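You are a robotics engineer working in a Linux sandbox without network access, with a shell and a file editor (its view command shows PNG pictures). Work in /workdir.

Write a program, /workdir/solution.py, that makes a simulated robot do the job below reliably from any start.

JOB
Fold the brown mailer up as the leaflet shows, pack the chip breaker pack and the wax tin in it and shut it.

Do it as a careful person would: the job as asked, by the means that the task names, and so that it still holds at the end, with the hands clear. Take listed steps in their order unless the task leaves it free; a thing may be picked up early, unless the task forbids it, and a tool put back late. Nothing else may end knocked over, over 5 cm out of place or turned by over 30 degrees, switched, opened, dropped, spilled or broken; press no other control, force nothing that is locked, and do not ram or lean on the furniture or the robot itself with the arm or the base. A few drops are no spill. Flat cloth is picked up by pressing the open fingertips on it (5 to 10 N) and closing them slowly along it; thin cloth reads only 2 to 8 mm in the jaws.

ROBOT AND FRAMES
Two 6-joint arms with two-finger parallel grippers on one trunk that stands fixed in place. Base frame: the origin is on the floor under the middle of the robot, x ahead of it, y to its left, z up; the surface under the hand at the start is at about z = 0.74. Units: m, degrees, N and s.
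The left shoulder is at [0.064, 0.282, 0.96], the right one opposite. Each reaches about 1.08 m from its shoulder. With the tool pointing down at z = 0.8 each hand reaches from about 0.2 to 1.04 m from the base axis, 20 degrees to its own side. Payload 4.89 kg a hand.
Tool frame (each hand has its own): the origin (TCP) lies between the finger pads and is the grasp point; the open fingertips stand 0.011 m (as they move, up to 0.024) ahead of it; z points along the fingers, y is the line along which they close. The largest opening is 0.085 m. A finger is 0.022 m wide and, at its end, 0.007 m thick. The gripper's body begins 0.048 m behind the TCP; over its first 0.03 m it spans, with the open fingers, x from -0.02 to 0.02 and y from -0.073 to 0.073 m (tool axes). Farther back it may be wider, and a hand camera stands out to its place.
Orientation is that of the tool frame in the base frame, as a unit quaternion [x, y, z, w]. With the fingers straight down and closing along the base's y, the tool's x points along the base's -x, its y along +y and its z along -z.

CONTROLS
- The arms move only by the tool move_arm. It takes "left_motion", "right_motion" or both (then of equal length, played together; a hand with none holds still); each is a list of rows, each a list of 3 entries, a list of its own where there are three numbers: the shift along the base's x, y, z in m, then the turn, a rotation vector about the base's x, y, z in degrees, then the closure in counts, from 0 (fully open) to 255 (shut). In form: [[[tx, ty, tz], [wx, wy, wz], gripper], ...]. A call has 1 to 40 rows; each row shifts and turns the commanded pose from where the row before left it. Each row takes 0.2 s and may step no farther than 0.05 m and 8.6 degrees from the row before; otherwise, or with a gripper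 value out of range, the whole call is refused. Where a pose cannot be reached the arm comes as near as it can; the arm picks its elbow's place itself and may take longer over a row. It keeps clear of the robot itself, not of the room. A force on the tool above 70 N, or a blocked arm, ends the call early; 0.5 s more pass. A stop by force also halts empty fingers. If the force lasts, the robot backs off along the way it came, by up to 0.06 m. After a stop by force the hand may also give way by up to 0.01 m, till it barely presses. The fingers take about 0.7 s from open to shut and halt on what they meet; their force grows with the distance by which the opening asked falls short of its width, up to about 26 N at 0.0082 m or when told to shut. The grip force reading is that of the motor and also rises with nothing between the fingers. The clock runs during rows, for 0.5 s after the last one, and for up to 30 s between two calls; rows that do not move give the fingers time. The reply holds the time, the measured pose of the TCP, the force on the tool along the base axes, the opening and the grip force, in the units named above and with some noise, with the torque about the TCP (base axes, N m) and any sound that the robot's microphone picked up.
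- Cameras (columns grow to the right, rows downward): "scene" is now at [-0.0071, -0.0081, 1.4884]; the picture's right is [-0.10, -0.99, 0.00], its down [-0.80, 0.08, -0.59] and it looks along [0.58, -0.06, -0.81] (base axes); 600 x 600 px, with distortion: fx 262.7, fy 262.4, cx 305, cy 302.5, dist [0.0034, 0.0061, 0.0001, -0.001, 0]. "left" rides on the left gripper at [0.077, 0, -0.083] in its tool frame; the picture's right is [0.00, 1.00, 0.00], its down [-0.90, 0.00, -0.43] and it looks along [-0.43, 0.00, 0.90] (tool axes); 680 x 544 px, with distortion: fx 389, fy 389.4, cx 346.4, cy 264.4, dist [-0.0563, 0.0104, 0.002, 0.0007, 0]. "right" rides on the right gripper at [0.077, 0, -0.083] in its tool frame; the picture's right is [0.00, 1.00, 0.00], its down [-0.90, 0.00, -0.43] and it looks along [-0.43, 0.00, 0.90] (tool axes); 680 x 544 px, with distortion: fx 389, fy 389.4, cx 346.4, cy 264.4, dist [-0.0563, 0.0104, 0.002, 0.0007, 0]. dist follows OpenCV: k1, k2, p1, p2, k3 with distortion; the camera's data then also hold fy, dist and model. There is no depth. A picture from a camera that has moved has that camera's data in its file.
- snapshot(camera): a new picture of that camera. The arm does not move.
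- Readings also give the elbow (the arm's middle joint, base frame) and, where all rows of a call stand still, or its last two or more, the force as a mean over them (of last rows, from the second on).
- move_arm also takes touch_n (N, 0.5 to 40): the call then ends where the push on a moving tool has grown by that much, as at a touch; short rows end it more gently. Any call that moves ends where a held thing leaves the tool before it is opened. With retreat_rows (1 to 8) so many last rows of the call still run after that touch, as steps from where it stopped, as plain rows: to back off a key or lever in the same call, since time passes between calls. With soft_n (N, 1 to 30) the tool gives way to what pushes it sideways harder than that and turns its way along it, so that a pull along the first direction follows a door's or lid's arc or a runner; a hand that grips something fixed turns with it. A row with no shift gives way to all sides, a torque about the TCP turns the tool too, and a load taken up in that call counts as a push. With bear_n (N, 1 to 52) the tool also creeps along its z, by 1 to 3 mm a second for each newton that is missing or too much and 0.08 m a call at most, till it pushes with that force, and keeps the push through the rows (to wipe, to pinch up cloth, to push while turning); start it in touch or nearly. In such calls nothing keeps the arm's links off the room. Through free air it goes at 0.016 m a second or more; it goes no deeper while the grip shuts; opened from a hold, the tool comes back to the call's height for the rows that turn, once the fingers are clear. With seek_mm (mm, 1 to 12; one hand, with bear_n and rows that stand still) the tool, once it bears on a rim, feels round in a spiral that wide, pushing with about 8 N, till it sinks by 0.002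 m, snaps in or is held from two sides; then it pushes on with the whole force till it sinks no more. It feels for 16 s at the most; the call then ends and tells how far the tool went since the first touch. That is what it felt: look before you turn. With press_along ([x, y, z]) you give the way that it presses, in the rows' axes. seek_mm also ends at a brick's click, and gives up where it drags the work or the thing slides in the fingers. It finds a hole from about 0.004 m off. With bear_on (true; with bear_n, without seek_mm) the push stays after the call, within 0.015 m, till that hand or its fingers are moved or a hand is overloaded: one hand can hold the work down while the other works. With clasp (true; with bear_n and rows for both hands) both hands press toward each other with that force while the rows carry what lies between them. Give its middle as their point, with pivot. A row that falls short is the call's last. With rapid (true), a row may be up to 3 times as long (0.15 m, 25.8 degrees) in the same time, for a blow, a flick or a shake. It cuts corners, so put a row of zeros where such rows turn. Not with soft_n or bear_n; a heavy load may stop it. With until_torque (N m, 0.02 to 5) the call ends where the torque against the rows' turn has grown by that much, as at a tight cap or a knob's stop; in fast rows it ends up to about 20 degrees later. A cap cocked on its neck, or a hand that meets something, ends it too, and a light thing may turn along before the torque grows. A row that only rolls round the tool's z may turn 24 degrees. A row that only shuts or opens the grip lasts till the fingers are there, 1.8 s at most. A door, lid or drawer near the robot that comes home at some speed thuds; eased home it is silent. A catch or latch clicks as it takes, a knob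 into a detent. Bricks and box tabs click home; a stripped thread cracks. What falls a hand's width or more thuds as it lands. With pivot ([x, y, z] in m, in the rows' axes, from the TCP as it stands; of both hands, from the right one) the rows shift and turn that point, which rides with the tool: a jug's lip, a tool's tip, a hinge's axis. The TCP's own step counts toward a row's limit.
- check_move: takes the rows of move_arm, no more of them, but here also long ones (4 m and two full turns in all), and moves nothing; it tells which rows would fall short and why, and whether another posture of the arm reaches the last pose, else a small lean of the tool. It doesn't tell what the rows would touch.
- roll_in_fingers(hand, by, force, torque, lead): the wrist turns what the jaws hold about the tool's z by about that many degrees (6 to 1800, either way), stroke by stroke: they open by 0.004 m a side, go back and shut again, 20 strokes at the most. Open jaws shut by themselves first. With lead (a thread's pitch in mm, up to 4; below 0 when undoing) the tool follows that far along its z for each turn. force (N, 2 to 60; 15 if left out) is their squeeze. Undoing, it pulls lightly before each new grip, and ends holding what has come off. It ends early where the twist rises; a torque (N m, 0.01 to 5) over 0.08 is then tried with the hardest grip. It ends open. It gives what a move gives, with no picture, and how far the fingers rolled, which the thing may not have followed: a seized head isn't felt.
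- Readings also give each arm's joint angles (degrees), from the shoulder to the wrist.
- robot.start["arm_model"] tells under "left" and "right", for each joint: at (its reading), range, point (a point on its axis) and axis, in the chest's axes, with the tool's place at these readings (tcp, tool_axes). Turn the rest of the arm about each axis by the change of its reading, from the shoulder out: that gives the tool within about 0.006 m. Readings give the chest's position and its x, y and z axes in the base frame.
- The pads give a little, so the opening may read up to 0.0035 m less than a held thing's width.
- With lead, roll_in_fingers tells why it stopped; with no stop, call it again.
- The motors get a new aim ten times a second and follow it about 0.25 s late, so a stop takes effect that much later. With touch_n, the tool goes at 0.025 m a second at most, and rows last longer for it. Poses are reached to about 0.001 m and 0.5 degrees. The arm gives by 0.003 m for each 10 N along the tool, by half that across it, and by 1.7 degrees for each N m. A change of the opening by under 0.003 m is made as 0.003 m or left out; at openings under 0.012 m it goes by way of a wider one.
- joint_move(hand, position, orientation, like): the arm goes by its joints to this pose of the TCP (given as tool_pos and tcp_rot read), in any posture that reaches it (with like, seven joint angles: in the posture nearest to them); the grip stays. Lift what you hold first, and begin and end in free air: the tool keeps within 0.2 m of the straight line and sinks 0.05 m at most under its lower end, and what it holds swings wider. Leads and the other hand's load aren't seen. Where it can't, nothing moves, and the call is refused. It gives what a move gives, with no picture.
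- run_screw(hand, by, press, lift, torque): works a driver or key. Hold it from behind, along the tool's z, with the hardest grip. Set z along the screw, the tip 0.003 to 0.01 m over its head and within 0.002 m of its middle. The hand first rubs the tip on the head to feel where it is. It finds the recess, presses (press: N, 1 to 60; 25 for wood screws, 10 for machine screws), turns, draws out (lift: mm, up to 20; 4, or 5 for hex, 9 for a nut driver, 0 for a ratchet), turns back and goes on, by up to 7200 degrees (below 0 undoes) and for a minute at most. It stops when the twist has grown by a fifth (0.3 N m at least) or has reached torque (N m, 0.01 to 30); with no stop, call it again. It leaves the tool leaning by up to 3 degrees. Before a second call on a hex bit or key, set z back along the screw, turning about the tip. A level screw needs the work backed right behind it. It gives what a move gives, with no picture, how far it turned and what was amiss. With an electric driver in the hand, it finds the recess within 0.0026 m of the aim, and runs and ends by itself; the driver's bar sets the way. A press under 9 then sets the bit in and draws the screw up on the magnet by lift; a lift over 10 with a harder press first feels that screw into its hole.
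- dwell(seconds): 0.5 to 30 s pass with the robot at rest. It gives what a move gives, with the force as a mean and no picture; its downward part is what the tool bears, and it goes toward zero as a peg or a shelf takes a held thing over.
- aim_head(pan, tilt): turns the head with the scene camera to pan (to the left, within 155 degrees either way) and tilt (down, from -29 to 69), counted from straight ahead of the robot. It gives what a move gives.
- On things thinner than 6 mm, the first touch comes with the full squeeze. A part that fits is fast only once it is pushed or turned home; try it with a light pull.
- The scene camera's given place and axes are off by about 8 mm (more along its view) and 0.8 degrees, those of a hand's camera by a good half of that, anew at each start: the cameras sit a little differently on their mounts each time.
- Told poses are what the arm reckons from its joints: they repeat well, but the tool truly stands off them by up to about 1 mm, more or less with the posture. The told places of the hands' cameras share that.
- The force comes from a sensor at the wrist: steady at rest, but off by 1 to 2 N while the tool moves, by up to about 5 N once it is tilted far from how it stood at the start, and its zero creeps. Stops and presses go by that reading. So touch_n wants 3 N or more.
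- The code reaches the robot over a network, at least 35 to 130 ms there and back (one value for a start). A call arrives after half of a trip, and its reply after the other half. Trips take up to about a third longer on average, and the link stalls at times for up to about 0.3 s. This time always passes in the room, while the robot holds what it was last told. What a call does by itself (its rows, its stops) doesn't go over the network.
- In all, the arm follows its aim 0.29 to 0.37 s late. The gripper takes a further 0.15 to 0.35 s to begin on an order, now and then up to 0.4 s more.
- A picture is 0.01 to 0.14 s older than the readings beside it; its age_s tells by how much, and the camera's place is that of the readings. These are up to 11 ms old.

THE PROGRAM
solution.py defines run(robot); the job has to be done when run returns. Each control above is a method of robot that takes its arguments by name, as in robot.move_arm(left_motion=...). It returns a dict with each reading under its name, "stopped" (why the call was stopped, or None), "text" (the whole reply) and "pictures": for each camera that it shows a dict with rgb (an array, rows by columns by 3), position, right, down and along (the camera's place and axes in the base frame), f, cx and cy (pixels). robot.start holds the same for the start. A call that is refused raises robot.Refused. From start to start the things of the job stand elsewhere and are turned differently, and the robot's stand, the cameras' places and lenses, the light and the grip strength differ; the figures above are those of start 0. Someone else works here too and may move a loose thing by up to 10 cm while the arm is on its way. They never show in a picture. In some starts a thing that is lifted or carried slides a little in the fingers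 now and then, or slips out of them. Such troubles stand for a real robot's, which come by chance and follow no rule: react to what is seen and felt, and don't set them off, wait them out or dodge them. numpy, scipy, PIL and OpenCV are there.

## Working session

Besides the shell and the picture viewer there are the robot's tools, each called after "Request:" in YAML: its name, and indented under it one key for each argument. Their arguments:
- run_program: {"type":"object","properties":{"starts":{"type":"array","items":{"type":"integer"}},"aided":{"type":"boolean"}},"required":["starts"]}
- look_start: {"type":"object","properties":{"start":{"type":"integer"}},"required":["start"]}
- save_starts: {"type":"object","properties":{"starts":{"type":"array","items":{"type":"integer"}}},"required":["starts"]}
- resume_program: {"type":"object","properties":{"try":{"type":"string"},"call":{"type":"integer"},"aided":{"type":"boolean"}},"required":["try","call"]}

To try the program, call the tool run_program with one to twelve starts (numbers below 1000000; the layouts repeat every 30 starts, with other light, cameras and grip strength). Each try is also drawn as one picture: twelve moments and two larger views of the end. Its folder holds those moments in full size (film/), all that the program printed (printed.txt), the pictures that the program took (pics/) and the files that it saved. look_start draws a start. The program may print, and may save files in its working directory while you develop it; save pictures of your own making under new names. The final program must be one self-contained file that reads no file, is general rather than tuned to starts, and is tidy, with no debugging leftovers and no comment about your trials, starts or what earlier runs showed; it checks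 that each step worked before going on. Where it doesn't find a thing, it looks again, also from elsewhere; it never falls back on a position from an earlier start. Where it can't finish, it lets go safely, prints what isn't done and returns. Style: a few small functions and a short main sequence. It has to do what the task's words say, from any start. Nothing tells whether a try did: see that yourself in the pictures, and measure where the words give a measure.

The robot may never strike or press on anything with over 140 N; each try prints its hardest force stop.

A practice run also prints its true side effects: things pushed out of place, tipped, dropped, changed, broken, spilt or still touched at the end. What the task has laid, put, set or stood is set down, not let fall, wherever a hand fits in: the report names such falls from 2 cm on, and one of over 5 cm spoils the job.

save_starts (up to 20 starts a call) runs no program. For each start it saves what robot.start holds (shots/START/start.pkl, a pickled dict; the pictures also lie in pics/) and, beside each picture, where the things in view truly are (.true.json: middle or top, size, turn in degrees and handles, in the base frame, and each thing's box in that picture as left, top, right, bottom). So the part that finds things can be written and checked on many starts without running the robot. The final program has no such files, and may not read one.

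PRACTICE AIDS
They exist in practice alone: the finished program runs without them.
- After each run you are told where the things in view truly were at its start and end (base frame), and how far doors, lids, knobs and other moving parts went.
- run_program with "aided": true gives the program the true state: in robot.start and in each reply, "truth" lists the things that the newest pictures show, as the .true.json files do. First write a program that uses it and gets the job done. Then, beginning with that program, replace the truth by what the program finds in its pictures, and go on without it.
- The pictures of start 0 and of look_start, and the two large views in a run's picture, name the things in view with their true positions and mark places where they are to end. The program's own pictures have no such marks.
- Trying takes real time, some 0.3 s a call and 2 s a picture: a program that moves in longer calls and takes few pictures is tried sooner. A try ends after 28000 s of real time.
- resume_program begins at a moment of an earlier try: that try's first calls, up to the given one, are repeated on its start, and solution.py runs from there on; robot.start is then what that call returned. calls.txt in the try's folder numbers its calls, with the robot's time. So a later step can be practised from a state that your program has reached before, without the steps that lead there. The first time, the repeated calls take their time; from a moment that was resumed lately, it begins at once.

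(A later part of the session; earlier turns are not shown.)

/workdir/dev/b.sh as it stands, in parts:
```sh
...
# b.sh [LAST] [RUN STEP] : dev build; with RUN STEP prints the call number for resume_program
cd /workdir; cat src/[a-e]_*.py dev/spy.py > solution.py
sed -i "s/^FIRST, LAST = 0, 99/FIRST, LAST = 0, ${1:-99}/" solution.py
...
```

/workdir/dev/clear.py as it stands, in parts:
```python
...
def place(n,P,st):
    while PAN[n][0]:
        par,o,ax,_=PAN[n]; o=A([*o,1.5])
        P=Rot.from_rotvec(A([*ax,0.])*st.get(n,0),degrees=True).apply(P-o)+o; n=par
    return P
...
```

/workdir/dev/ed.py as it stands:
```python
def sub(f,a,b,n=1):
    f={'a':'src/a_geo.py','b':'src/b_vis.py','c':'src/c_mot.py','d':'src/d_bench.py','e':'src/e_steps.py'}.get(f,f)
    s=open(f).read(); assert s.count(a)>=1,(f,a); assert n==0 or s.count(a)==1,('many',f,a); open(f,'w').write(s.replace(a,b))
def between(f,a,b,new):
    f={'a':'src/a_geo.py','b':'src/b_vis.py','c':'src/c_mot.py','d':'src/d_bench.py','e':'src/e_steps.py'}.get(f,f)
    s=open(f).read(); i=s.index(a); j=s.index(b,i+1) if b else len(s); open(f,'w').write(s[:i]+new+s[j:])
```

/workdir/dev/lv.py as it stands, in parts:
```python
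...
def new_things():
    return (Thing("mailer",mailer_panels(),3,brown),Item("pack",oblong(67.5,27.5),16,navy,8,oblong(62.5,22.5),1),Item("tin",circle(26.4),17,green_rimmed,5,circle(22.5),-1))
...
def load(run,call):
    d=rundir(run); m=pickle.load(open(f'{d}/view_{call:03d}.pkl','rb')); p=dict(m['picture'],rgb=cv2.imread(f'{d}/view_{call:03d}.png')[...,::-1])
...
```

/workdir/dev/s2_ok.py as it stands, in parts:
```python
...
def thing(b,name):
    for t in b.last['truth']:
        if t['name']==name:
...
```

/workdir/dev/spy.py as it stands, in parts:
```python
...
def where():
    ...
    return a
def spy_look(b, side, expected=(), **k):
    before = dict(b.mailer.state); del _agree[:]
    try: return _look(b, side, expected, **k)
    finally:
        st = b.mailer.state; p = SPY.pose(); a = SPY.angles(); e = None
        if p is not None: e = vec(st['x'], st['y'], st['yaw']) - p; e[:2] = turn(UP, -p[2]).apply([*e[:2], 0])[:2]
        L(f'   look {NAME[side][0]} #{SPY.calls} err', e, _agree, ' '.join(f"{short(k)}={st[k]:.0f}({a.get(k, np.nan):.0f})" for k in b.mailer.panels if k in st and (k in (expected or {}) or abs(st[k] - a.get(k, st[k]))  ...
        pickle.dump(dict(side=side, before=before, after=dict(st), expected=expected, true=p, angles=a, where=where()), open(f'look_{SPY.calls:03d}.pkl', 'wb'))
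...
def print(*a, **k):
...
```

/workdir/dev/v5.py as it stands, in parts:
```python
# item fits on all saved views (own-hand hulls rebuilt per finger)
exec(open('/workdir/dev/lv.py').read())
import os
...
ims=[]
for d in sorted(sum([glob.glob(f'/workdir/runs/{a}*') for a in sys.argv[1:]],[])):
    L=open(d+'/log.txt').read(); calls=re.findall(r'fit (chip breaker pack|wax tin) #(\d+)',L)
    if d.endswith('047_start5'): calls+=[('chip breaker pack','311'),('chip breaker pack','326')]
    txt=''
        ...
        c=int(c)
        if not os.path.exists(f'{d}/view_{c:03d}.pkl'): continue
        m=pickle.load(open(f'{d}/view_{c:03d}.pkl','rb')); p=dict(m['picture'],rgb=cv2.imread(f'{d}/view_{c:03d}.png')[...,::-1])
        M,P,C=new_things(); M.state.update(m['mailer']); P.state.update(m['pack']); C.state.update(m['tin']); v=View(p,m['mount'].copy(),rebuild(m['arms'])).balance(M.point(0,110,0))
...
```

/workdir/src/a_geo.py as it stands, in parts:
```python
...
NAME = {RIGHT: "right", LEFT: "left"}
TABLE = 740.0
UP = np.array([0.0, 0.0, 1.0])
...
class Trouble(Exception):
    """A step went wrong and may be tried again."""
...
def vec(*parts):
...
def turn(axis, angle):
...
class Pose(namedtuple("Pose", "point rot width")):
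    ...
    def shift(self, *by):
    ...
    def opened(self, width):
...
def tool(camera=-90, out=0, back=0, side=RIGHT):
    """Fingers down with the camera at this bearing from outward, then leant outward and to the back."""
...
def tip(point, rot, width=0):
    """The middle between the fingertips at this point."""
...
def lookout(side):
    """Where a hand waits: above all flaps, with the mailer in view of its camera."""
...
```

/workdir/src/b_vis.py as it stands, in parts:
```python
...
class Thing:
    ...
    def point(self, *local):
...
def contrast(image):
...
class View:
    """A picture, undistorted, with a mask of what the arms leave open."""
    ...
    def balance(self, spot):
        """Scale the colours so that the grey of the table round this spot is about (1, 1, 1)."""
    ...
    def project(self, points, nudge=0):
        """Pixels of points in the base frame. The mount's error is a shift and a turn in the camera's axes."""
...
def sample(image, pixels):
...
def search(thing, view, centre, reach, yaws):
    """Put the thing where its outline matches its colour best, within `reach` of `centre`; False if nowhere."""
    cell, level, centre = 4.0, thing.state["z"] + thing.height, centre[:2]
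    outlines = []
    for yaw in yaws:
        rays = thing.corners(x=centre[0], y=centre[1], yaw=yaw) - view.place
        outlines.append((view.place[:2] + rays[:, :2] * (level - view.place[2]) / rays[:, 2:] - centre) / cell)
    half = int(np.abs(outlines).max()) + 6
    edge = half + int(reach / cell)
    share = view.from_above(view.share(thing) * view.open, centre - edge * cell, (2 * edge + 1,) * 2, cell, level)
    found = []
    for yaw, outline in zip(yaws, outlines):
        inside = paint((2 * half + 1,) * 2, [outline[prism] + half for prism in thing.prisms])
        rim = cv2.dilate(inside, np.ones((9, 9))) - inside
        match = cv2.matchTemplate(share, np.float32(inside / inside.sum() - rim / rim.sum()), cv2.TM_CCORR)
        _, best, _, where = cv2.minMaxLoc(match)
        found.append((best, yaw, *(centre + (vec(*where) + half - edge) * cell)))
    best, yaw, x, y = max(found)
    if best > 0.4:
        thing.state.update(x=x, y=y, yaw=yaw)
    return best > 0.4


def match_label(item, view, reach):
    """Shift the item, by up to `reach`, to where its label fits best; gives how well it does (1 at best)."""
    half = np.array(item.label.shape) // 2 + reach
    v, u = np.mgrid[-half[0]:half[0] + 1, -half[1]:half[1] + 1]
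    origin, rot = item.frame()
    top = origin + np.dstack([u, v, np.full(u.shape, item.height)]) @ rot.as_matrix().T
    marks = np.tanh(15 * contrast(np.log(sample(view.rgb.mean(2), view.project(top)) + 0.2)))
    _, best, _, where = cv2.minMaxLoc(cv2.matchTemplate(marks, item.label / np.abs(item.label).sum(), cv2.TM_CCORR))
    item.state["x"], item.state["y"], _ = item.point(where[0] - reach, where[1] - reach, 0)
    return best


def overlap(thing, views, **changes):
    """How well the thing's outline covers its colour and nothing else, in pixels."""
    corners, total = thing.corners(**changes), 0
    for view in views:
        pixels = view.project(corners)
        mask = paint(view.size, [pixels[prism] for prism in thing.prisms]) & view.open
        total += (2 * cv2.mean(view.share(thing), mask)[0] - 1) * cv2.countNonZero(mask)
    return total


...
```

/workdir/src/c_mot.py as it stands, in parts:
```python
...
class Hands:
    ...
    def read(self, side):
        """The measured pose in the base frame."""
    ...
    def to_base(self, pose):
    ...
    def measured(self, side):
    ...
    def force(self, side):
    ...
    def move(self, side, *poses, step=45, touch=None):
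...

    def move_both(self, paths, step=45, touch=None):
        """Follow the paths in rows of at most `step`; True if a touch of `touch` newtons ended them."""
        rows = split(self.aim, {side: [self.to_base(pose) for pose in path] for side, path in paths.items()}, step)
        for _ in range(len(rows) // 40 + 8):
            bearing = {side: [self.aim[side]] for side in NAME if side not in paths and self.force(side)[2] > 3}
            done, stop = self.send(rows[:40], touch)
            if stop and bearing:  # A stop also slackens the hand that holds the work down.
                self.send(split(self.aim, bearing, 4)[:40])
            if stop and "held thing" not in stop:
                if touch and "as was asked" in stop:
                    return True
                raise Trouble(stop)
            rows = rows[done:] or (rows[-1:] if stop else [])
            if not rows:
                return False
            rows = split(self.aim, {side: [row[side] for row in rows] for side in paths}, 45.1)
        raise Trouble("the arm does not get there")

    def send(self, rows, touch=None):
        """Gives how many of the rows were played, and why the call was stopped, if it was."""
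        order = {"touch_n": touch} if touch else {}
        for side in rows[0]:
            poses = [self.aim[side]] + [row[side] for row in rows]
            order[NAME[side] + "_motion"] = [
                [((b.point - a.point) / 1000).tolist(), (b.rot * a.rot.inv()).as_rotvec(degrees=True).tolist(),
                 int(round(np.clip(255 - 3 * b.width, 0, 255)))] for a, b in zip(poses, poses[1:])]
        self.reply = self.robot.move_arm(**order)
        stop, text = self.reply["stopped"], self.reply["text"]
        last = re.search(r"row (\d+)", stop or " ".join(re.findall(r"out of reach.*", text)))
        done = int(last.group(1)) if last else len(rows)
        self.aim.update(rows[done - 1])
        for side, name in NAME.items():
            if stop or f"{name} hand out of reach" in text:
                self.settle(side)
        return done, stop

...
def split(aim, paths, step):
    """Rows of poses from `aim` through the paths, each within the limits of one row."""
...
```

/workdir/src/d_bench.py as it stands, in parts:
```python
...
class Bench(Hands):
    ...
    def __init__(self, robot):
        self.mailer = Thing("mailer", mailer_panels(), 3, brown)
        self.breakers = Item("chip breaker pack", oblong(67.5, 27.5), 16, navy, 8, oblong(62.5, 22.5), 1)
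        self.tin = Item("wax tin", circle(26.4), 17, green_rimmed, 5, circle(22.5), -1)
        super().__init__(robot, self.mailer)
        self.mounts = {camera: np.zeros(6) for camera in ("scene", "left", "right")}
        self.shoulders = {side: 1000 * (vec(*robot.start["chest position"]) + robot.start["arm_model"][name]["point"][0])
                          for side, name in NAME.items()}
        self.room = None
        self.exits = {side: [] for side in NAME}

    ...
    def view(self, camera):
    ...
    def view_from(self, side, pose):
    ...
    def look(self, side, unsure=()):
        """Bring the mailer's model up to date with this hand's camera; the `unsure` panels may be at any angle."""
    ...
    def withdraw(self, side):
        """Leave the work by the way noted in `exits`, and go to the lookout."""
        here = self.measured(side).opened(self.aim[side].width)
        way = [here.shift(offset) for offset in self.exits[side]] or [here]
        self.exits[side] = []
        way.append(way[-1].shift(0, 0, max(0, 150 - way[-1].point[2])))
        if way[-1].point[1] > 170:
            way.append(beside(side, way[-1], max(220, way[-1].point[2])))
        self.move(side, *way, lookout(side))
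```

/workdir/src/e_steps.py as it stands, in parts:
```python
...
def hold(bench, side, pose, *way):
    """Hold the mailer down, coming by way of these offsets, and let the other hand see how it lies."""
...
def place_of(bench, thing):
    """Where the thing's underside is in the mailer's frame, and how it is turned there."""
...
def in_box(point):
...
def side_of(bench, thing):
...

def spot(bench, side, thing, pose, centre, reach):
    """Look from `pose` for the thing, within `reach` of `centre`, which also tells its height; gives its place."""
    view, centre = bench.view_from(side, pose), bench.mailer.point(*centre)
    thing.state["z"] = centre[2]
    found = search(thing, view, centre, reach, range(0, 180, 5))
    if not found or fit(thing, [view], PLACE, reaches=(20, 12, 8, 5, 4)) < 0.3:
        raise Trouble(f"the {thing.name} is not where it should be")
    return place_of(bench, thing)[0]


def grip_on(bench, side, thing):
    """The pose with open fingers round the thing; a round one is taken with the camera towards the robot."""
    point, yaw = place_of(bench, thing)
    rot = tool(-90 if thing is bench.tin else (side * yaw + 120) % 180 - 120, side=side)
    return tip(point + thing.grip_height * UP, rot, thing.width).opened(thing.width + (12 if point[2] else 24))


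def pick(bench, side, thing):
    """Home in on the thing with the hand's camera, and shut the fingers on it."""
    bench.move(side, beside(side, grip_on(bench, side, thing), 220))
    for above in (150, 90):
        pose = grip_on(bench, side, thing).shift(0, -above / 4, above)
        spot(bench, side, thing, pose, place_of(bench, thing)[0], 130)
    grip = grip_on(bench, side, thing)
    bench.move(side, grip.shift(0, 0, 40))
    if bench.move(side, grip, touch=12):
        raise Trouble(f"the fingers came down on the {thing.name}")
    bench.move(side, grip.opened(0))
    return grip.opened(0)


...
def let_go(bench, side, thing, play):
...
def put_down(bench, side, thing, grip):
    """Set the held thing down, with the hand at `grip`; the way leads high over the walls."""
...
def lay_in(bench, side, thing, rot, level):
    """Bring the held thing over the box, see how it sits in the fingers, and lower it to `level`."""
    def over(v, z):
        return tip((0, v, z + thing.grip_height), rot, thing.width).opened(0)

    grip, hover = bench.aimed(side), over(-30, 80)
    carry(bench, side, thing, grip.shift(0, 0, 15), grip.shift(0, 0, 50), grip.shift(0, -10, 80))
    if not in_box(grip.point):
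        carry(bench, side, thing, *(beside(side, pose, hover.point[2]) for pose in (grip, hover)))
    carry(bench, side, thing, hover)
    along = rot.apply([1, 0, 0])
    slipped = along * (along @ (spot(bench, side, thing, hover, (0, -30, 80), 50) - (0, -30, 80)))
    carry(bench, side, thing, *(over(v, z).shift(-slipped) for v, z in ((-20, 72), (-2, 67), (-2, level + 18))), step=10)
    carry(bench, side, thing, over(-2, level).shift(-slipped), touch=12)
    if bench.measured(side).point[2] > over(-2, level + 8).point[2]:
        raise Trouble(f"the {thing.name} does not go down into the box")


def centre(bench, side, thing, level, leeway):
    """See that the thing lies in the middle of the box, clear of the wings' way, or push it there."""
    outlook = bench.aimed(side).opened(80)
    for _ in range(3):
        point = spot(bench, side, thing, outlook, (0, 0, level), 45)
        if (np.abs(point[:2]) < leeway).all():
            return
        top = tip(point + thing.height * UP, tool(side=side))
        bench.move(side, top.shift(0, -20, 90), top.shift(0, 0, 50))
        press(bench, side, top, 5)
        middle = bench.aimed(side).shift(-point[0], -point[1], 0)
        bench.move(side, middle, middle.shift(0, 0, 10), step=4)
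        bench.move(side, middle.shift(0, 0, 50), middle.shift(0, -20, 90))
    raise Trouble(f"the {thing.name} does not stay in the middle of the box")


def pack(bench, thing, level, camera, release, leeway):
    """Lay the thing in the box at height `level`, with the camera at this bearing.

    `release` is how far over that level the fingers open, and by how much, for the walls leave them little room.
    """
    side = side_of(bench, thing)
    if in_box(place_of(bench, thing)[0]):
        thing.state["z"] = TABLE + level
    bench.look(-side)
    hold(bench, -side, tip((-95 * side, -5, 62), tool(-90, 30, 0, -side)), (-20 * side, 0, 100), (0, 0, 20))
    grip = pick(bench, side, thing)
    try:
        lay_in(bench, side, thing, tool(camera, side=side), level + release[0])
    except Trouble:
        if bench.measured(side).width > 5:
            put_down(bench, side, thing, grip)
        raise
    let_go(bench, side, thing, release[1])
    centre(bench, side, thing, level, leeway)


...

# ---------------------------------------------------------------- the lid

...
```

```bash
cd /workdir; cat dev/ed.py; python3 - <<'P'
exec(open('/workdir/dev/ed.py').read())
between('b','def match_label','def overlap','''def match_label(item, view, reach):
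    """Put the item where its label fits best, within `reach` and a small turn of its place; False if nowhere."""
    half = np.array(item.label.shape) // 2
    v, u = np.mgrid[-half[0] - reach:half[0] + reach + 1, -half[1] - reach:half[1] + reach + 1]
    grey, found = view.rgb.mean(2), []
    for yaw in item.state["yaw"] + np.linspace(-12, 12, 17):
        top = item.point(0, 0, item.height) + np.dstack([u, v]) @ turn(UP, yaw).as_matrix().T[:2]
        marks = np.tanh(15 * contrast(np.log(sample(grey, view.project(top)) + 0.2)))
        _, best, _, (column, row) = cv2.minMaxLoc(cv2.matchTemplate(marks, item.label, cv2.TM_CCORR))
        found.append((best / np.abs(item.label).sum(), yaw, *top[row + half[0], column + half[1], :2]))
    best, yaw, x, y = max(found)
    if best > 0.3:
        item.state.update(x=x, y=y, yaw=yaw)
    return best > 0.3


''')
P
cat > dev/v7.py <<'P'
# label matching on all saved hand views
exec(open('/workdir/dev/lv.py').read())
src=open('/workdir/src/b_vis.py').read(); a=src.index('def match_label'); exec(src[a:src.index('def overlap')].replace('return best > 0.3','return best'))
import os, collections
res=collections.defaultdict(list); rng=np.random.default_rng(0)
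for d in sorted(sum([glob.glob(f'/workdir/runs/{a}*') for a in sys.argv[1:]],[])):
    L=open(d+'/log.txt').read(); calls=re.findall(r'(?:fit|label) (chip breaker pack|wax tin) #(\d+)',L)
    if d.endswith('047_start5'): calls+=[('chip breaker pack','311'),('chip breaker pack','326')]
    if d.endswith('048_start4'): calls+=[('chip breaker pack',c) for c in ('293','322','351','380')]
    for n,c in sorted(set(calls)):
        c=int(c)
        if not os.path.exists(f'{d}/view_{c:03d}.pkl'): continue
        m=pickle.load(open(f'{d}/view_{c:03d}.pkl','rb'))
        if m['camera']=='scene': continue
        p=dict(m['picture'],rgb=cv2.imread(f'{d}/view_{c:03d}.png')[...,::-1])
        M,P,C=new_things(); M.state.update(m['mailer']); v=View(p,m['mount'].copy(),m['arms']).balance(M.point(0,110,0))
        T=P if 'pack' in n else C; t=m['T'][n]; tr=1000*vec(*t['centre']); z=round(tr[2]-T.height/2)
        T.state.update(x=tr[0]+rng.uniform(-20,20),y=tr[1]+rng.uniform(-20,20),z=z,yaw=t['yaw']+rng.uniform(-9,9)); s=match_label(T,v,40)
        e=np.linalg.norm(vec(T.state['x'],T.state['y'])-tr[:2]); ey=abs(T.state['yaw']-t['yaw']) if T is P else 0
        f=0
        for ang in (0,90,180,270):
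            T.state.update(x=tr[0],y=tr[1],yaw=t['yaw']+(ang if T is C else 0)); o=T.point(0,60,0) if T is C else T.point(*{0:(0,60),90:(0,-60),180:(70,0),270:(-70,0)}[ang],0); T.state.update(x=o[0],y=o[1]); f=max(f,match_label(T,v,40))
        kind=n[-4:]+(' hand' if z>800 else ' far' if v.place[2]-z>330 else ' box' if z>742 else ' table'); res[kind].append((s,e,f,f'{d[-9:]}:{c}',ey))
for k,r in sorted(res.items()):
    r.sort(); print(k,len(r),'score min/med %.2f %.2f'%(r[0][0],r[len(r)//2][0]),r[0][3],'err med %.1f'%np.median([x[1] for x in r]),'worst',[(round(float(x[1]),1),round(float(x[0]),2),x[3]) for x in sorted(r,key=lambda x:-x[1])[:2]],'yaw %.1f'%max(x[4] for x in r),'false med %.2f max %.2f'%(np.median([x[2] for x in r]),max(x[2] for x in r)))
P
time python3 dev/v7.py 045 046 047 048
```

```text
def sub(f,a,b,n=1):
    f={'a':'src/a_geo.py','b':'src/b_vis.py','c':'src/c_mot.py','d':'src/d_bench.py','e':'src/e_steps.py'}.get(f,f)
    s=open(f).read(); assert s.count(a)>=1,(f,a); assert n==0 or s.count(a)==1,('many',f,a); open(f,'w').write(s.replace(a,b))
def between(f,a,b,new):
    f={'a':'src/a_geo.py','b':'src/b_vis.py','c':'src/c_mot.py','d':'src/d_bench.py','e':'src/e_steps.py'}.get(f,f)
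    s=open(f).read(); i=s.index(a); j=s.index(b,i+1) if b else len(s); open(f,'w').write(s[:i]+new+s[j:])
 tin box 12 score min/med 0.56 0.70 8_start28:334 err med 1.0 worst [(2.4, 0.71, '8_start24:329'), (1.7, 0.6, '8_start27:332')] yaw 0.0 false med 0.20 max 0.23
 tin far 4 score min/med 0.43 0.48 47_start4:336 err med 0.8 worst [(1.2, 0.43, '47_start4:336'), (0.9, 0.44, '46_start1:308')] yaw 0.0 false med 0.22 max 0.27
 tin hand 8 score min/med 0.80 0.85 8_start14:333 err med 1.1 worst [(1.8, 0.85, '8_start24:323'), (1.5, 0.82, '8_start28:327')] yaw 0.0 false med 0.26 max 0.28
 tin table 28 score min/med 0.57 0.76 8_start28:317 err med 0.8 worst [(2.2, 0.8, '8_start24:315'), (2.2, 0.71, '8_start24:313')] yaw 0.0 false med 0.16 max 0.23
pack box 9 score min/med 0.68 0.74 8_start27:301 err med 1.0 worst [(1.9, 0.73, '8_start28:302'), (1.9, 0.77, '8_start17:298')] yaw 1.0 false med 0.47 max 0.53
pack far 4 score min/med 0.58 0.61 47_start4:306 err med 2.1 worst [(2.7, 0.6, '46_start1:278'), (2.4, 0.61, '46_start9:279')] yaw 0.6 false med 0.37 max 0.38
pack hand 14 score min/med 0.61 0.70 8_start11:367 err med 1.5 worst [(2.2, 0.74, '8_start14:302'), (2.2, 0.73, '8_start28:296')] yaw 0.6 false med 0.45 max 0.53
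pack table 38 score min/med 0.60 0.72 47_start5:311 err med 1.0 worst [(1.8, 0.78, '8_start11:386'), (1.7, 0.77, '8_start17:282')] yaw 1.2 false med 0.45 max 0.48
real	1m11.087s
user	1m6.761s
sys	0m0.945s
```

```bash
cd /workdir; python3 - <<'P'
exec(open('/workdir/dev/ed.py').read())
sub('b','''    if best > 0.3:
        item.state.update(x=x, y=y, yaw=yaw)
    return best > 0.3''','''    if best > 0.35:
        item.state.update(x=x, y=y, yaw=yaw)
    return best > 0.35''')
between('e','def spot(','def grip_on','''def spot(bench, side, thing, pose, place=None):
    """Look from `pose` for the thing, square to the box near `place` or else round where it was; gives its place."""
    view = bench.view_from(side, pose)
    if place:
        thing.state.update(zip("xyz", bench.mailer.point(*place)), yaw=bench.mailer.state["yaw"])
    else:
        search(thing, view, thing.point(0, 0, 0), 130, range(0, 180, 5))
    if not match_label(thing, view, 50):
        raise Trouble(f"the {thing.name} is not where it should be")
    return place_of(bench, thing)[0]


''')
sub('e','''        pose = grip_on(bench, side, thing).shift(0, -above / 4, above)
        spot(bench, side, thing, pose, place_of(bench, thing)[0], 130)
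''','''        spot(bench, side, thing, grip_on(bench, side, thing).shift(0, -above / 4, above))
''')
sub('e','hover, (0, -30, 80), 50)','hover, (0, -30, 80))')
sub('e','outlook, (0, 0, level), 45)','outlook, (0, 0, level))')
sub('dev/v7.py','return best > 0.3','return best > 0.35')
sub('dev/spy.py','def spy_look(','''_label = match_label
def match_label(item, view, reach):
    ok = _label(item, view, reach); t = SPY.T.get(item.name); st = item.state
    L(f'   label {item.name} #{SPY.calls} ok {ok} err', t and vec(st['x'], st['y']) - 1000 * vec(*t['centre'][:2]), t and f"{(st['yaw'] - t['yaw'] + 90) % 180 - 90:.0f} z {1000 * t['centre'][2] - 740:.0f}", where()[-22:])
    return ok
def spy_look(''')
P
cat dev/s.sh dev/l.sh dev/v.sh; grep -n "STOP\|!!" runs/048_start18/log.txt | cut -c1-260 | head
```

```text
#!/bin/bash
# s.sh RUN : only the unusual lines of each log
cd /workdir; G="runs/$1*"; [ -d runs/$1 ] && G=runs/$1; for d in $G; do [ -f $d/log.txt ] || continue; echo "--- $d"; awk '/^== /{st=$2} /^!!|MOVED|STOP|SHORT|TEXT|inhand|^END|Error|Traceback/{print st": "$0} /^   look/{if (match($0,/\[0\.[0-6][0-9]?(, [0-9.]+)?\]/)) print st": "$0}' $d/log.txt | grep -v "held thing.*withdraw\|MOVED.*brown mailer.*slide\|MOVED.*\(pack\|tin\) by.*\(carry\|put_down\)" | sed -E 's/ +/ /g; s/; the commanded pose is now the measured one//; s/stopped in //; s/, approached as far as the arm can//' | cut -c1-${W:-190} | head -${2:-25}; done
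#!/bin/bash
# l.sh RUN FROM [N] : log of a run from step FROM
cd /workdir; G="runs/$1*"; [ -d runs/$1 ] && G=runs/$1; for d in $G; do [ -f $d/log.txt ] || continue; echo "--- $d"; sed -n "/^== ${2:-0} /,\$p" $d/log.txt | grep -v "TEXT \[\"[a-z]* joints" | sed -E 's/ +/ /g' | cut -c1-${W:-170} | head -${3:-60}; done
#!/bin/bash
# v.sh RUN FROMCALL TOCALL : verbose log
cd /workdir; G="runs/$1*"; [ -d runs/$1 ] && G=runs/$1; for d in $G; do [ -f $d/log.txt ] || continue; awk -v a=$2 -v b=$3 '/^#/{n=substr($1,2)+0; if(n>=a&&n<=b)print}' $d/vlog.txt | sed -E 's/ +/ /g; s/\[ /[/g; s/^(#[0-9]+) [a-z_]+:/\1 /; s/>(hold_floor|hold|verify|look):[0-9]+//g' | cut -c1-${W:-200}; done
40:   STOP #210 stopped in row 6 (right hand): the force on the tool passed its limit at 70 N (the readings are from after the stop); the commanded pose is now the me lock_side:952
41:!! lock_side: stopped in row 6 (right hand): the force on the tool passed its limit at 70 N (the readings are from after the stop); the commanded pose is now the measured one
43:!! lock_side: the mailer does not look as it should
55:!! lock_side: the arm does not get there
64:!! Stopped: the arm does not get there. Not done: lock_side, raise_side, lock_side, pack_breakers, pack_tin, fold_wing, fold_wing, bend_tuck, shut_lid
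```

```bash
cd /workdir; W=260 dev/v.sh 048_start18 196 216; echo; W=220 dev/l.sh 048_start18 10 40; grep -n "^210\|^ *210" runs/048_start18/calls.txt | cut -c1-400
```

```text
#196 944>hold_ears:903 r [95. -0.6 70.9] F[-1.8 1.3 0.8] w60.8 
#197 944>hold_ears:906 r [94.7 1. 49.9] F[0.4 -0.6 9.2] w22.6 bacwal=88 frowal=86 lid=-5 Rwin=-1
#198 944>hold_ears:907>push:555 r [94.6 1. 49.8] F[0.9 -0.4 10.1] w22.6 
#199 944>hold_ears:907>push:555 r [94.4 0.8 49.1] F[1.1 -1.3 11.6] w22.6 
#200 944>hold_ears:911>view_from:605 r [94.4 0.8 49. ] F[0.9 -1.4 11.3] w22.6 l [-200.5 9.7 278.3] F[-0. -0.5 -0.5] w0.0 
#202 947>crown:920 r [95.3 4.6 48.7] F[-0.7 -1.4 11. ] w22.6 l [-181.8 -0.3 36. ] F[0.1 -0.9 -0.2] w0.0 
#203 947>crown:921 r [95.4 4.5 48.6] F[0.1 -1.3 10. ] w22.6 l [-105.4 -0.2 71.4] F[-2.2 -1.6 0.1] w0.0 Loutwal=90
#204 947>crown:922 r [95.7 4.2 48.7] F[-0.5 -1. 9.6] w22.6 l [-92.5 0.6 61.1] F[0.1 -7.5 36.9] w0.0 Lwaltop=95 lid=-7
#206 947>crown:924 r [95.7 4.6 48.6] F[0.8 -1.2 10.4] w22.6 l [-214. -0.5 116.3] F[0.3 -0.5 -0.1] w0.0 frowal=87 Lwaltop=57
#207 948 r [95.6 4.7 48.6] F[0.6 -1.4 10.1] w22.6 l [-167.5 -1.1 66.7] F[0.4 -1.1 -0.4] w84.6 Loutwal=51
#208 949 r [95.5 4.5 48.2] F[-0.6 -1.3 9.2] w22.6 l [-83.9 -0.4 73. ] F[-0.6 -1.6 -0.5] w60.5 Loutwal=85 Rbacear=94 Rfroear=95
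#209 951 r [95.6 4.5 48.5] F[-0.8 -1.5 9.3] w22.6 l [-90.5 0.3 20.8] F[4.8 0.1 2.3] w30.8 Lfroear=89 Linnwal=64 Loutwal=89 Lwaltop=97
#210 952 l [-93.8 0.3 22.2] F[-1.4 0.2 1.3] w14.4 Linnwal=110 Lwaltop=70 Rbacear=92
#211 952 r [95.1 4.7 48.6] F[1.3 -1.2 11.4] w22.6 Rbacear=94 Rfroear=97
#212 653 l [-200.1 9.8 279.7] F[-0.1 -0.5 -1.3] w10.9 bacwal=82 lid=-1 Rbacear=78 Rinnwal=-4
#213 653 r [199.9 10.3 278.9] F[1.5 -1.4 -0.7] w0.0 Rwaltop=-8
#214 944>hold_ears:902>view_from:605 r [200. 9.9 278.8] F[1.3 -1.3 -0.8] w0.0 
#216 653 r [200. 9.9 279.1] F[1.1 -1.4 -0.8] w0.0 

--- runs/048_start18
== 10 raise_side (-1,) #171 t=397
 look l #177 err [-1.4 -1.5 -0.5] [0.94] 
 look l #191 err [-1.2 -1.8 -0.5] [0.93] Loutwal=42(41)
== 11 lock_side (-1,) #193 t=451
 look r #195 err [-0.2 -0.4 -0.3] [0.94] 
 look l #201 err [-1.1 -2.6 -1. ] [0.93] 
 STOP #210 stopped in row 6 (right hand): the force on the tool passed its limit at 70 N (the readings are from after the stop); the commanded pose is now the me lock_side:952
!! lock_side: stopped in row 6 (right hand): the force on the tool passed its limit at 70 N (the readings are from after the stop); the commanded pose is now the measured one
 look r #215 err [100.2 -10.4 0.2] [0.0] Rbacear=93(78) Loutwal=42(90) Lwaltop=1(72) Linnwal=26(109)
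!! lock_side: the mailer does not look as it should
 MOVED #218 brown mailer by [ 85. 153. -1.] yaw 7.0 tilt 1 find:623>outlooks:611
 fit #219 at [741.4 232.9 44.7] err [239.2 -71.3 134.9] agree 0.24
 TEXT ['right hand out of reach, approached as far as the arm can: row 11 (row 11: joint 3 at its end (1 is at the shoulder); short by 0.009 m and 1.0 degrees)'] lock_side:944>hold_ears:902>look:631>view_from:605
 TEXT ['right hand out of reach, approached as far as the arm can: row 1 (row 1: joint 3 at its end (1 is at the shoulder); short by 0.025 m and 4.0 degrees)'] lock_side:944>hold_ears:902>look:631>view_from:605
 TEXT ['right hand out of reach, approached as far as the arm can: row 1 (row 1: joint 3 at its end (1 is at the shoulder); short by 0.025 m and 4.0 degrees)'] lock_side:944>hold_ears:902>look:631>view_from:605
 TEXT ['right hand out of reach, approached as far as the arm can: row 1 (row 1: joint 3 at its end (1 is at the shoulder); short by 0.024 m and 4.0 degrees)'] lock_side:944>hold_ears:902>look:631>view_from:605
 TEXT ['right hand out of reach, approached as far as the arm can: row 1 (row 1: joint 3 at its end (1 is at the shoulder); short by 0.024 m and 3.0 degrees)'] lock_side:944>hold_ears:902>look:631>view_from:605
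 TEXT ['right hand out of reach, approached as far as the arm can: row 1 (row 1: joint 3 at its end (1 is at the shoulder); short by 0.023 m and 3.0 degrees)'] lock_side:944>hold_ears:902>look:631>view_from:605
 TEXT ['right hand out of reach, approached as far as the arm can: row 1 (row 1: joint 3 at its end (1 is at the shoulder); short by 0.023 m and 3.0 degrees)'] lock_side:944>hold_ears:902>look:631>view_from:605
 TEXT ['right hand out of reach, approached as far as the arm can: row 1 (row 1: joint 3 at its end (1 is at the shoulder); short by 0.022 m and 3.0 degrees)'] lock_side:944>hold_ears:902>look:631>view_from:605
 look r #227 err [ 71.3 239.4 134.7] [] Rfroear=93(75) Rbacear=93(78) Loutwal=42(90) Lwaltop=1(72) Linnwal=26(109)
!! lock_side: the arm does not get there
 TEXT ['right hand out of reach, approached as far as the arm can: row 3 (row 3: joint 3 at its end (1 is at the shoulder); short by 0.042 m and 6.0 degrees)'] withdraw:653
 TEXT ['right hand out of reach, approached as far as the arm can: row 1 (row 1: joint 3 at its end (1 is at the shoulder); short by 0.042 m and 6.0 degrees)'] withdraw:653
 TEXT ['right hand out of reach, approached as far as the arm can: row 1 (row 1: joint 3 at its end (1 is at the shoulder); short by 0.041 m and 6.0 degrees)'] withdraw:653
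 TEXT ['right hand out of reach, approached as far as the arm can: row 1 (row 1: joint 3 at its end (1 is at the shoulder); short by 0.04 m and 6.0 degrees)'] withdraw:653
 TEXT ['right hand out of reach, approached as far as the arm can: row 1 (row 1: joint 3 at its end (1 is at the shoulder); short by 0.04 m and 6.0 degrees)'] withdraw:653
 TEXT ['right hand out of reach, approached as far as the arm can: row 1 (row 1: joint 3 at its end (1 is at the shoulder); short by 0.039 m and 6.0 degrees)'] withdraw:653
 TEXT ['right hand out of reach, approached as far as the arm can: row 1 (row 1: joint 3 at its end (1 is at the shoulder); short by 0.039 m and 5.0 degrees)'] withdraw:653
 TEXT ['right hand out of reach, approached as far as the arm can: row 1 (row 1: joint 3 at its end (1 is at the shoulder); short by 0.038 m and 6.0 degrees)'] withdraw:653
!! Stopped: the arm does not get there. Not done: lock_side, raise_side, lock_side, pack_breakers, pack_tin, fold_wing, fold_wing, bend_tuck, shut_lid
END #235 t=573 bacwal=82 frowal=87 Lbacear=90 Lfroear=90 Linnwal=109 Loutwal=90 Lwaltop=72 Lwin=0 lid=-1 Rbacear=78 Rfroear=75 Rinnwal=-4 Routwal=1 Rwaltop=-8 Rwin=-1 tuc=1
210:210 537.9 s move_arm
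```

```bash
cd /workdir; for r in 048_start11 048_start28 048_start24 048_start5 048_start17 048_start27 048_start14 048_start4 048_start18; do echo $r; grep -E "lock_side:(95[0-4]) " runs/$r/vlog.txt | head -4 | sed -E 's/ +/ /g; s/\[ /[/g' | cut -c1-190; done
```

```text
048_start11
#223 lock_side:951 r [94.1 -0.3 46.6] F[-0.4 -1.3 12.3] w22.0 l [-92.1 -0.6 20.8] F[1.5 -0.1 -0.6] w28.4 Lfroear=90 Linnwal=89 Loutwal=89 Lwaltop=75
#224 lock_side:952 r [93.8 -0.2 46.3] F[-0.9 -1.6 11.2] w22.4 l [-94.6 -0.2 21.5] F[5.1 2.1 0.5] w9.2 Linnwal=120 Loutwal=90 Lwaltop=60
#273 lock_side:951 r [91.7 0.3 20.9] F[1.7 2.2 -0.5] w29.3 l [-12.6 -8.6 6.3] F[-6.1 -2.4 25.4] w0.0 Rinnwal=68 Rwaltop=92
#274 lock_side:952 r [95.6 0.9 22.8] F[2.9 2.3 3.8] w9.2 l [-13.5 -8.4 6.3] F[-8.1 -1.5 25.5] w0.0 Rbacear=90 Rfroear=90 Rinnwal=119 Rwaltop=60
048_start28
#205 lock_side:951 r [99. 0.6 45.8] F[-0.8 -1. 9.6] w23.6 l [-91.2 1.5 21.2] F[2.8 -0.4 0.8] w30.1 Lfroear=89 Linnwal=65 Loutwal=89 Lwaltop=96
#206 lock_side:952 r [98.9 0.6 45.6] F[-1.5 -1.7 9.2] w23.6 l [-93.2 1.7 22.1] F[3.9 -1.9 4.9] w9.3 Linnwal=116 Lwaltop=64 Rbacear=92 Rfroear=94
#257 lock_side:951 r [90.6 1. 20.8] F[-2. -0.9 2.4] w30.1 l [-12.2 -6.7 6.5] F[-4.9 -3.2 23.1] w0.0 Rinnwal=64 Routwal=90 Rwaltop=96
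#258 lock_side:952 r [94.8 1.6 21.5] F[-0.9 0.4 1.3] w9.3 l [-12.4 -6.3 6.5] F[-5.2 -2.7 23.5] w0.0 Rfroear=90 Rinnwal=119 Rwaltop=61
048_start24
#200 lock_side:951 r [93. -0.1 46.8] F[-0.4 -1.4 11.2] w24.1 l [-91.3 -0.6 20.7] F[1. -0.2 1.1] w28.7 Lfroear=90 Linnwal=72 Loutwal=90 Lwaltop=90
#201 lock_side:952 r [92.9 -0.2 46.2] F[-0.7 -1.4 10.1] w24.1 l [-92.9 -0.7 21. ] F[4.8 0.8 1.6] w9.3 Linnwal=116 Lwaltop=64 Rbacear=96 Rfroear=97
#251 lock_side:951 r [86.2 0.8 25.9] F[0.1 -0.5 -0.5] w33.9 Rinnwal=47 Rwaltop=98
#252 lock_side:951 l [-11.7 -6.4 5.9] F[-3.2 -2.1 28.5] w0.0 Rinnwal=49 Routwal=90
048_start5
#208 lock_side:951 r [92.6 1.3 45.7] F[-1.4 -0.5 10.1] w23.7 l [-91.4 1. 21.3] F[3.2 0.7 -0.6] w30.1 Lbacear=89 Lfroear=89 Linnwal=63 Loutwal=89 Lwaltop=97
#209 lock_side:952 r [92.6 1. 45.8] F[-1.6 -1.1 9.4] w23.7 l [-93.7 1. 21.9] F[4.2 1.4 1.6] w9.6 Linnwal=109 Lwaltop=71
#257 lock_side:951 r [91.8 0.3 21.6] F[4. -0.4 4.1] w29.4 l [-11.3 -7. 6.1] F[-4.3 -2.5 25.7] w0.0 Rinnwal=67 Rwaltop=93
#258 lock_side:952 r [95.5 0.3 22.9] F[8.4 -0.6 6. ] w9.6 l [-12. -7. 6.] F[-5.7 -1.8 25.8] w0.0 Rbacear=90 Rfroear=90 Rinnwal=110 Rwaltop=70
048_start17
#198 lock_side:951 r [95.2 3.6 45. ] F[-1.2 -0.3 8.8] w23.6 l [-90.4 0.9 21.7] F[3.8 0.5 1.8] w29.6 frowal=91 Lfroear=89 Linnwal=67 Loutwal=89 Lwaltop=94
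#199 lock_side:952 r [95.1 3.4 45.2] F[-1.2 -0.8 9.6] w23.6 l [-93.3 1.2 22.6] F[6.3 2.3 2.6] w9.1 Linnwal=115 Lwaltop=65
#250 lock_side:951 r [82.8 0.3 22.5] F[2.1 -0.2 2. ] w32.3 Rinnwal=49 Rwaltop=98
#251 lock_side:951 l [-11.4 -7.8 6.2] F[-6.5 -3.8 26.6] w0.0 
048_start27
#206 lock_side:951 r [96.4 3.7 46.6] F[-0.6 -0.6 9.4] w24.0 l [-91.1 0.6 20.7] F[5.2 0.5 -0.6] w29.9 Lbacear=89 Lfroear=90 Linnwal=67 Loutwal=89 Lwaltop=95
#207 lock_side:952 r [95.9 3.1 46.6] F[-1.3 -0.8 8.9] w24.0 l [-94.5 0.8 21.3] F[5. 0.4 0.9] w9.2 Linnwal=113 Lwaltop=67 Rbacear=89
#257 lock_side:951 r [90.5 0.8 21.1] F[-1.8 2. -0.2] w29.9 l [-11.2 -7.9 6.4] F[-3.8 -2.8 24.3] w0.0 Rinnwal=66 Routwal=90 Rwaltop=94
#258 lock_side:952 r [94.6 1.3 22. ] F[-0.7 0.8 2.3] w9.2 l [-11.5 -7.7 6.7] F[-5. -2. 23.8] w0.0 Rfroear=90 Rinnwal=119 Rwaltop=60
048_start14
#217 lock_side:951 r [96.4 0.2 46.6] F[-0.7 -0.7 9. ] w24.1 l [-89.1 0.6 21.4] F[4.2 -0.4 1.5] w30.5 Lfroear=90 Linnwal=62 Loutwal=89 Lwaltop=98
#218 lock_side:952 r [96.3 0. 46.6] F[-0.7 -0.7 8.9] w24.1 l [-92.1 1.1 21.3] F[4.4 2.2 1.7] w9.2 Linnwal=109 Lwaltop=71
#266 lock_side:951 r [91.3 0.6 21. ] F[-2.2 1.6 -0.2] w30.5 l [-11. -7. 6.3] F[-4.4 -2. 25. ] w0.0 Rinnwal=63 Routwal=90 Rwaltop=97
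#267 lock_side:952 r [95.9 0.5 22. ] F[0.3 -2. 6.8] w9.2 l [-11.1 -7. 6.3] F[-4.4 -1.2 24.6] w0.0 Rbacear=90 Rfroear=90 Rinnwal=111 Rwaltop=69
048_start4
#202 lock_side:951 r [94.6 1.2 47.3] F[-1.1 -1. 9.3] w23.8 l [-90.1 -2. 21.5] F[6.1 0.8 0.2] w30.0 Lfroear=89 Linnwal=63 Loutwal=89 Lwaltop=97
#203 lock_side:952 r [94.7 0.7 47.2] F[-1.1 -1.1 7.9] w23.8 l [-93.6 -1.2 22.3] F[4.8 2.5 -1.2] w9.2 frowal=90 Linnwal=113 Lwaltop=67
#254 lock_side:951 r [92.6 -0.3 21.1] F[2.3 -1.3 -0.6] w29.0 l [-11.1 -7.1 6.1] F[-5.1 -2.9 26.4] w0.0 Rinnwal=72 Rwaltop=89
#255 lock_side:952 r [96.2 0.2 22.7] F[3.6 2. 1.4] w9.2 l [-11.6 -6.9 6.2] F[-6.4 -2.6 27. ] w0.0 Rfroear=90 Rinnwal=119 Rwaltop=60
048_start18
#209 lock_side:951 r [95.6 4.5 48.5] F[-0.8 -1.5 9.3] w22.6 l [-90.5 0.3 20.8] F[4.8 0.1 2.3] w30.8 Lfroear=89 Linnwal=64 Loutwal=89 Lwaltop=97
#210 lock_side:952 l [-93.8 0.3 22.2] F[-1.4 0.2 1.3] w14.4 Linnwal=110 Lwaltop=70 Rbacear=92
#211 lock_side:952 r [95.1 4.7 48.6] F[1.3 -1.2 11.4] w22.6 Rbacear=94 Rfroear=97
```

```bash
cd /workdir; python3 - <<'P'
exec(open('/workdir/dev/ed.py').read())
between('c','    def move_both(','    def send(','''    def move_both(self, paths, step=45, touch=None):
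        """Follow the paths in rows of at most `step`; True if a touch of `touch` newtons ended them."""
        rows = split(self.aim, {side: [self.to_base(pose) for pose in path] for side, path in paths.items()}, step)
        idle = [side for side in NAME if side not in paths]
        harmless = ["held thing"] + [f"({NAME[side]} hand)" for side in idle]
        for _ in range(len(rows) // 40 + 8):
            bearing = {side: [self.aim[side]] for side in idle if self.force(side)[2] > 3}
            done, stop = self.send(rows[:40], touch)
            if stop and bearing:  # A stop also slackens the hand that holds the work down.
                self.send(split(self.aim, bearing, 4)[:40])
            if stop and not any(words in stop for words in harmless):
                if touch and "as was asked" in stop:
                    return True
                raise Trouble(stop)
            rows = rows[done:] or (rows[-1:] if stop else [])
            if not rows:
                return False
            rows = split(self.aim, {side: [row[side] for row in rows] for side in paths}, 45.1)
        raise Trouble("the arm does not get there")

''')
sub('d','''        """Leave the work by the way noted in `exits`, and go to the lookout."""
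        here = self.measured(side).opened(self.aim[side].width)
''','''        """Let go of any card, leave the work by the way noted in `exits`, and go to the lookout."""
        here = self.measured(side)
        if self.aim[side].width == 0 and 4 < here.width < 40:
            self.move(side, here.opened(here.width + 26))
        here = here.opened(self.aim[side].width)
''')
between('e','def pack(bench','# ---------------------------------------------------------------- the lid','''def pack(bench, thing, level, camera, drop, play, leeway):
    """Lay the thing in the box at height `level`, at most `leeway` (u, v) off the middle.

    The hand has its camera at the bearing `camera`; it opens by `play`, with the thing `drop` over its level.
    """
    side = side_of(bench, thing)
    if in_box(place_of(bench, thing)[0]):
        thing.state["z"] = TABLE + level
    bench.look(-side)
    hold(bench, -side, tip((-95 * side, -5, 62), tool(-90, 30, 0, -side)), (-20 * side, 0, 100), (0, 0, 20))
    grip = pick(bench, side, thing)
    try:
        lay_in(bench, side, thing, tool(camera, side=side), level + drop)
    except Trouble:
        if bench.measured(side).width > 5:
            put_down(bench, side, thing, grip)
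        raise
    let_go(bench, side, thing, play)
    centre(bench, side, thing, level, leeway)


def pack_breakers(bench):
    pack(bench, bench.breakers, level=3, camera=0, drop=3, play=7, leeway=(5, 10))


def pack_tin(bench):
    pack(bench, bench.tin, level=19, camera=-90, drop=-2, play=16, leeway=(20, 12))


''')
P
awk 'length>120{print FILENAME": "FNR": "length}' src/*.py; grep -h "STOP\|stopped" runs/04[678]*/vlog.txt | sed -E 's/#[0-9]+//; s/row [0-9]+/row N/; s/[a-z_]+:[0-9]+>?//g' | cut -c1-140 | sort | uniq -c
```

```text
src/b_vis.py: 80: 124
src/b_vis.py: 350: 121
src/d_bench.py: 13: 121
src/e_steps.py: 102: 125
src/e_steps.py: 271: 122
src/e_steps.py: 296: 128
src/e_steps.py: 299: 122
src/e_steps.py: 313: 127
src/e_steps.py: 416: 121
src/e_steps.py: 478: 126
src/e_steps.py: 481: 122
src/e_steps.py: 551: 132
src/e_steps.py: 552: 130
      6    STOP  stopped in row N (left hand): the force on the tool changed by as much as was asked; the commanded pose now lies on the row's line,
     20    STOP  stopped in row N (left hand): the held thing left the tool; the commanded pose is now the measured one 
      3    STOP  stopped in row N (right hand): the force on the tool changed by as much as was asked; the commanded pose now lies on the row's line
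      1    STOP  stopped in row N (right hand): the force on the tool passed its limit at 70 N (the readings are from after the stop); the commanded
     10    STOP  stopped in row N (right hand): the held thing left the tool; the commanded pose is now the measured one 
      1 !! lock_side: stopped in row N (right hand): the force on the tool passed its limit at 70 N (the readings are from after the stop); the comm
```

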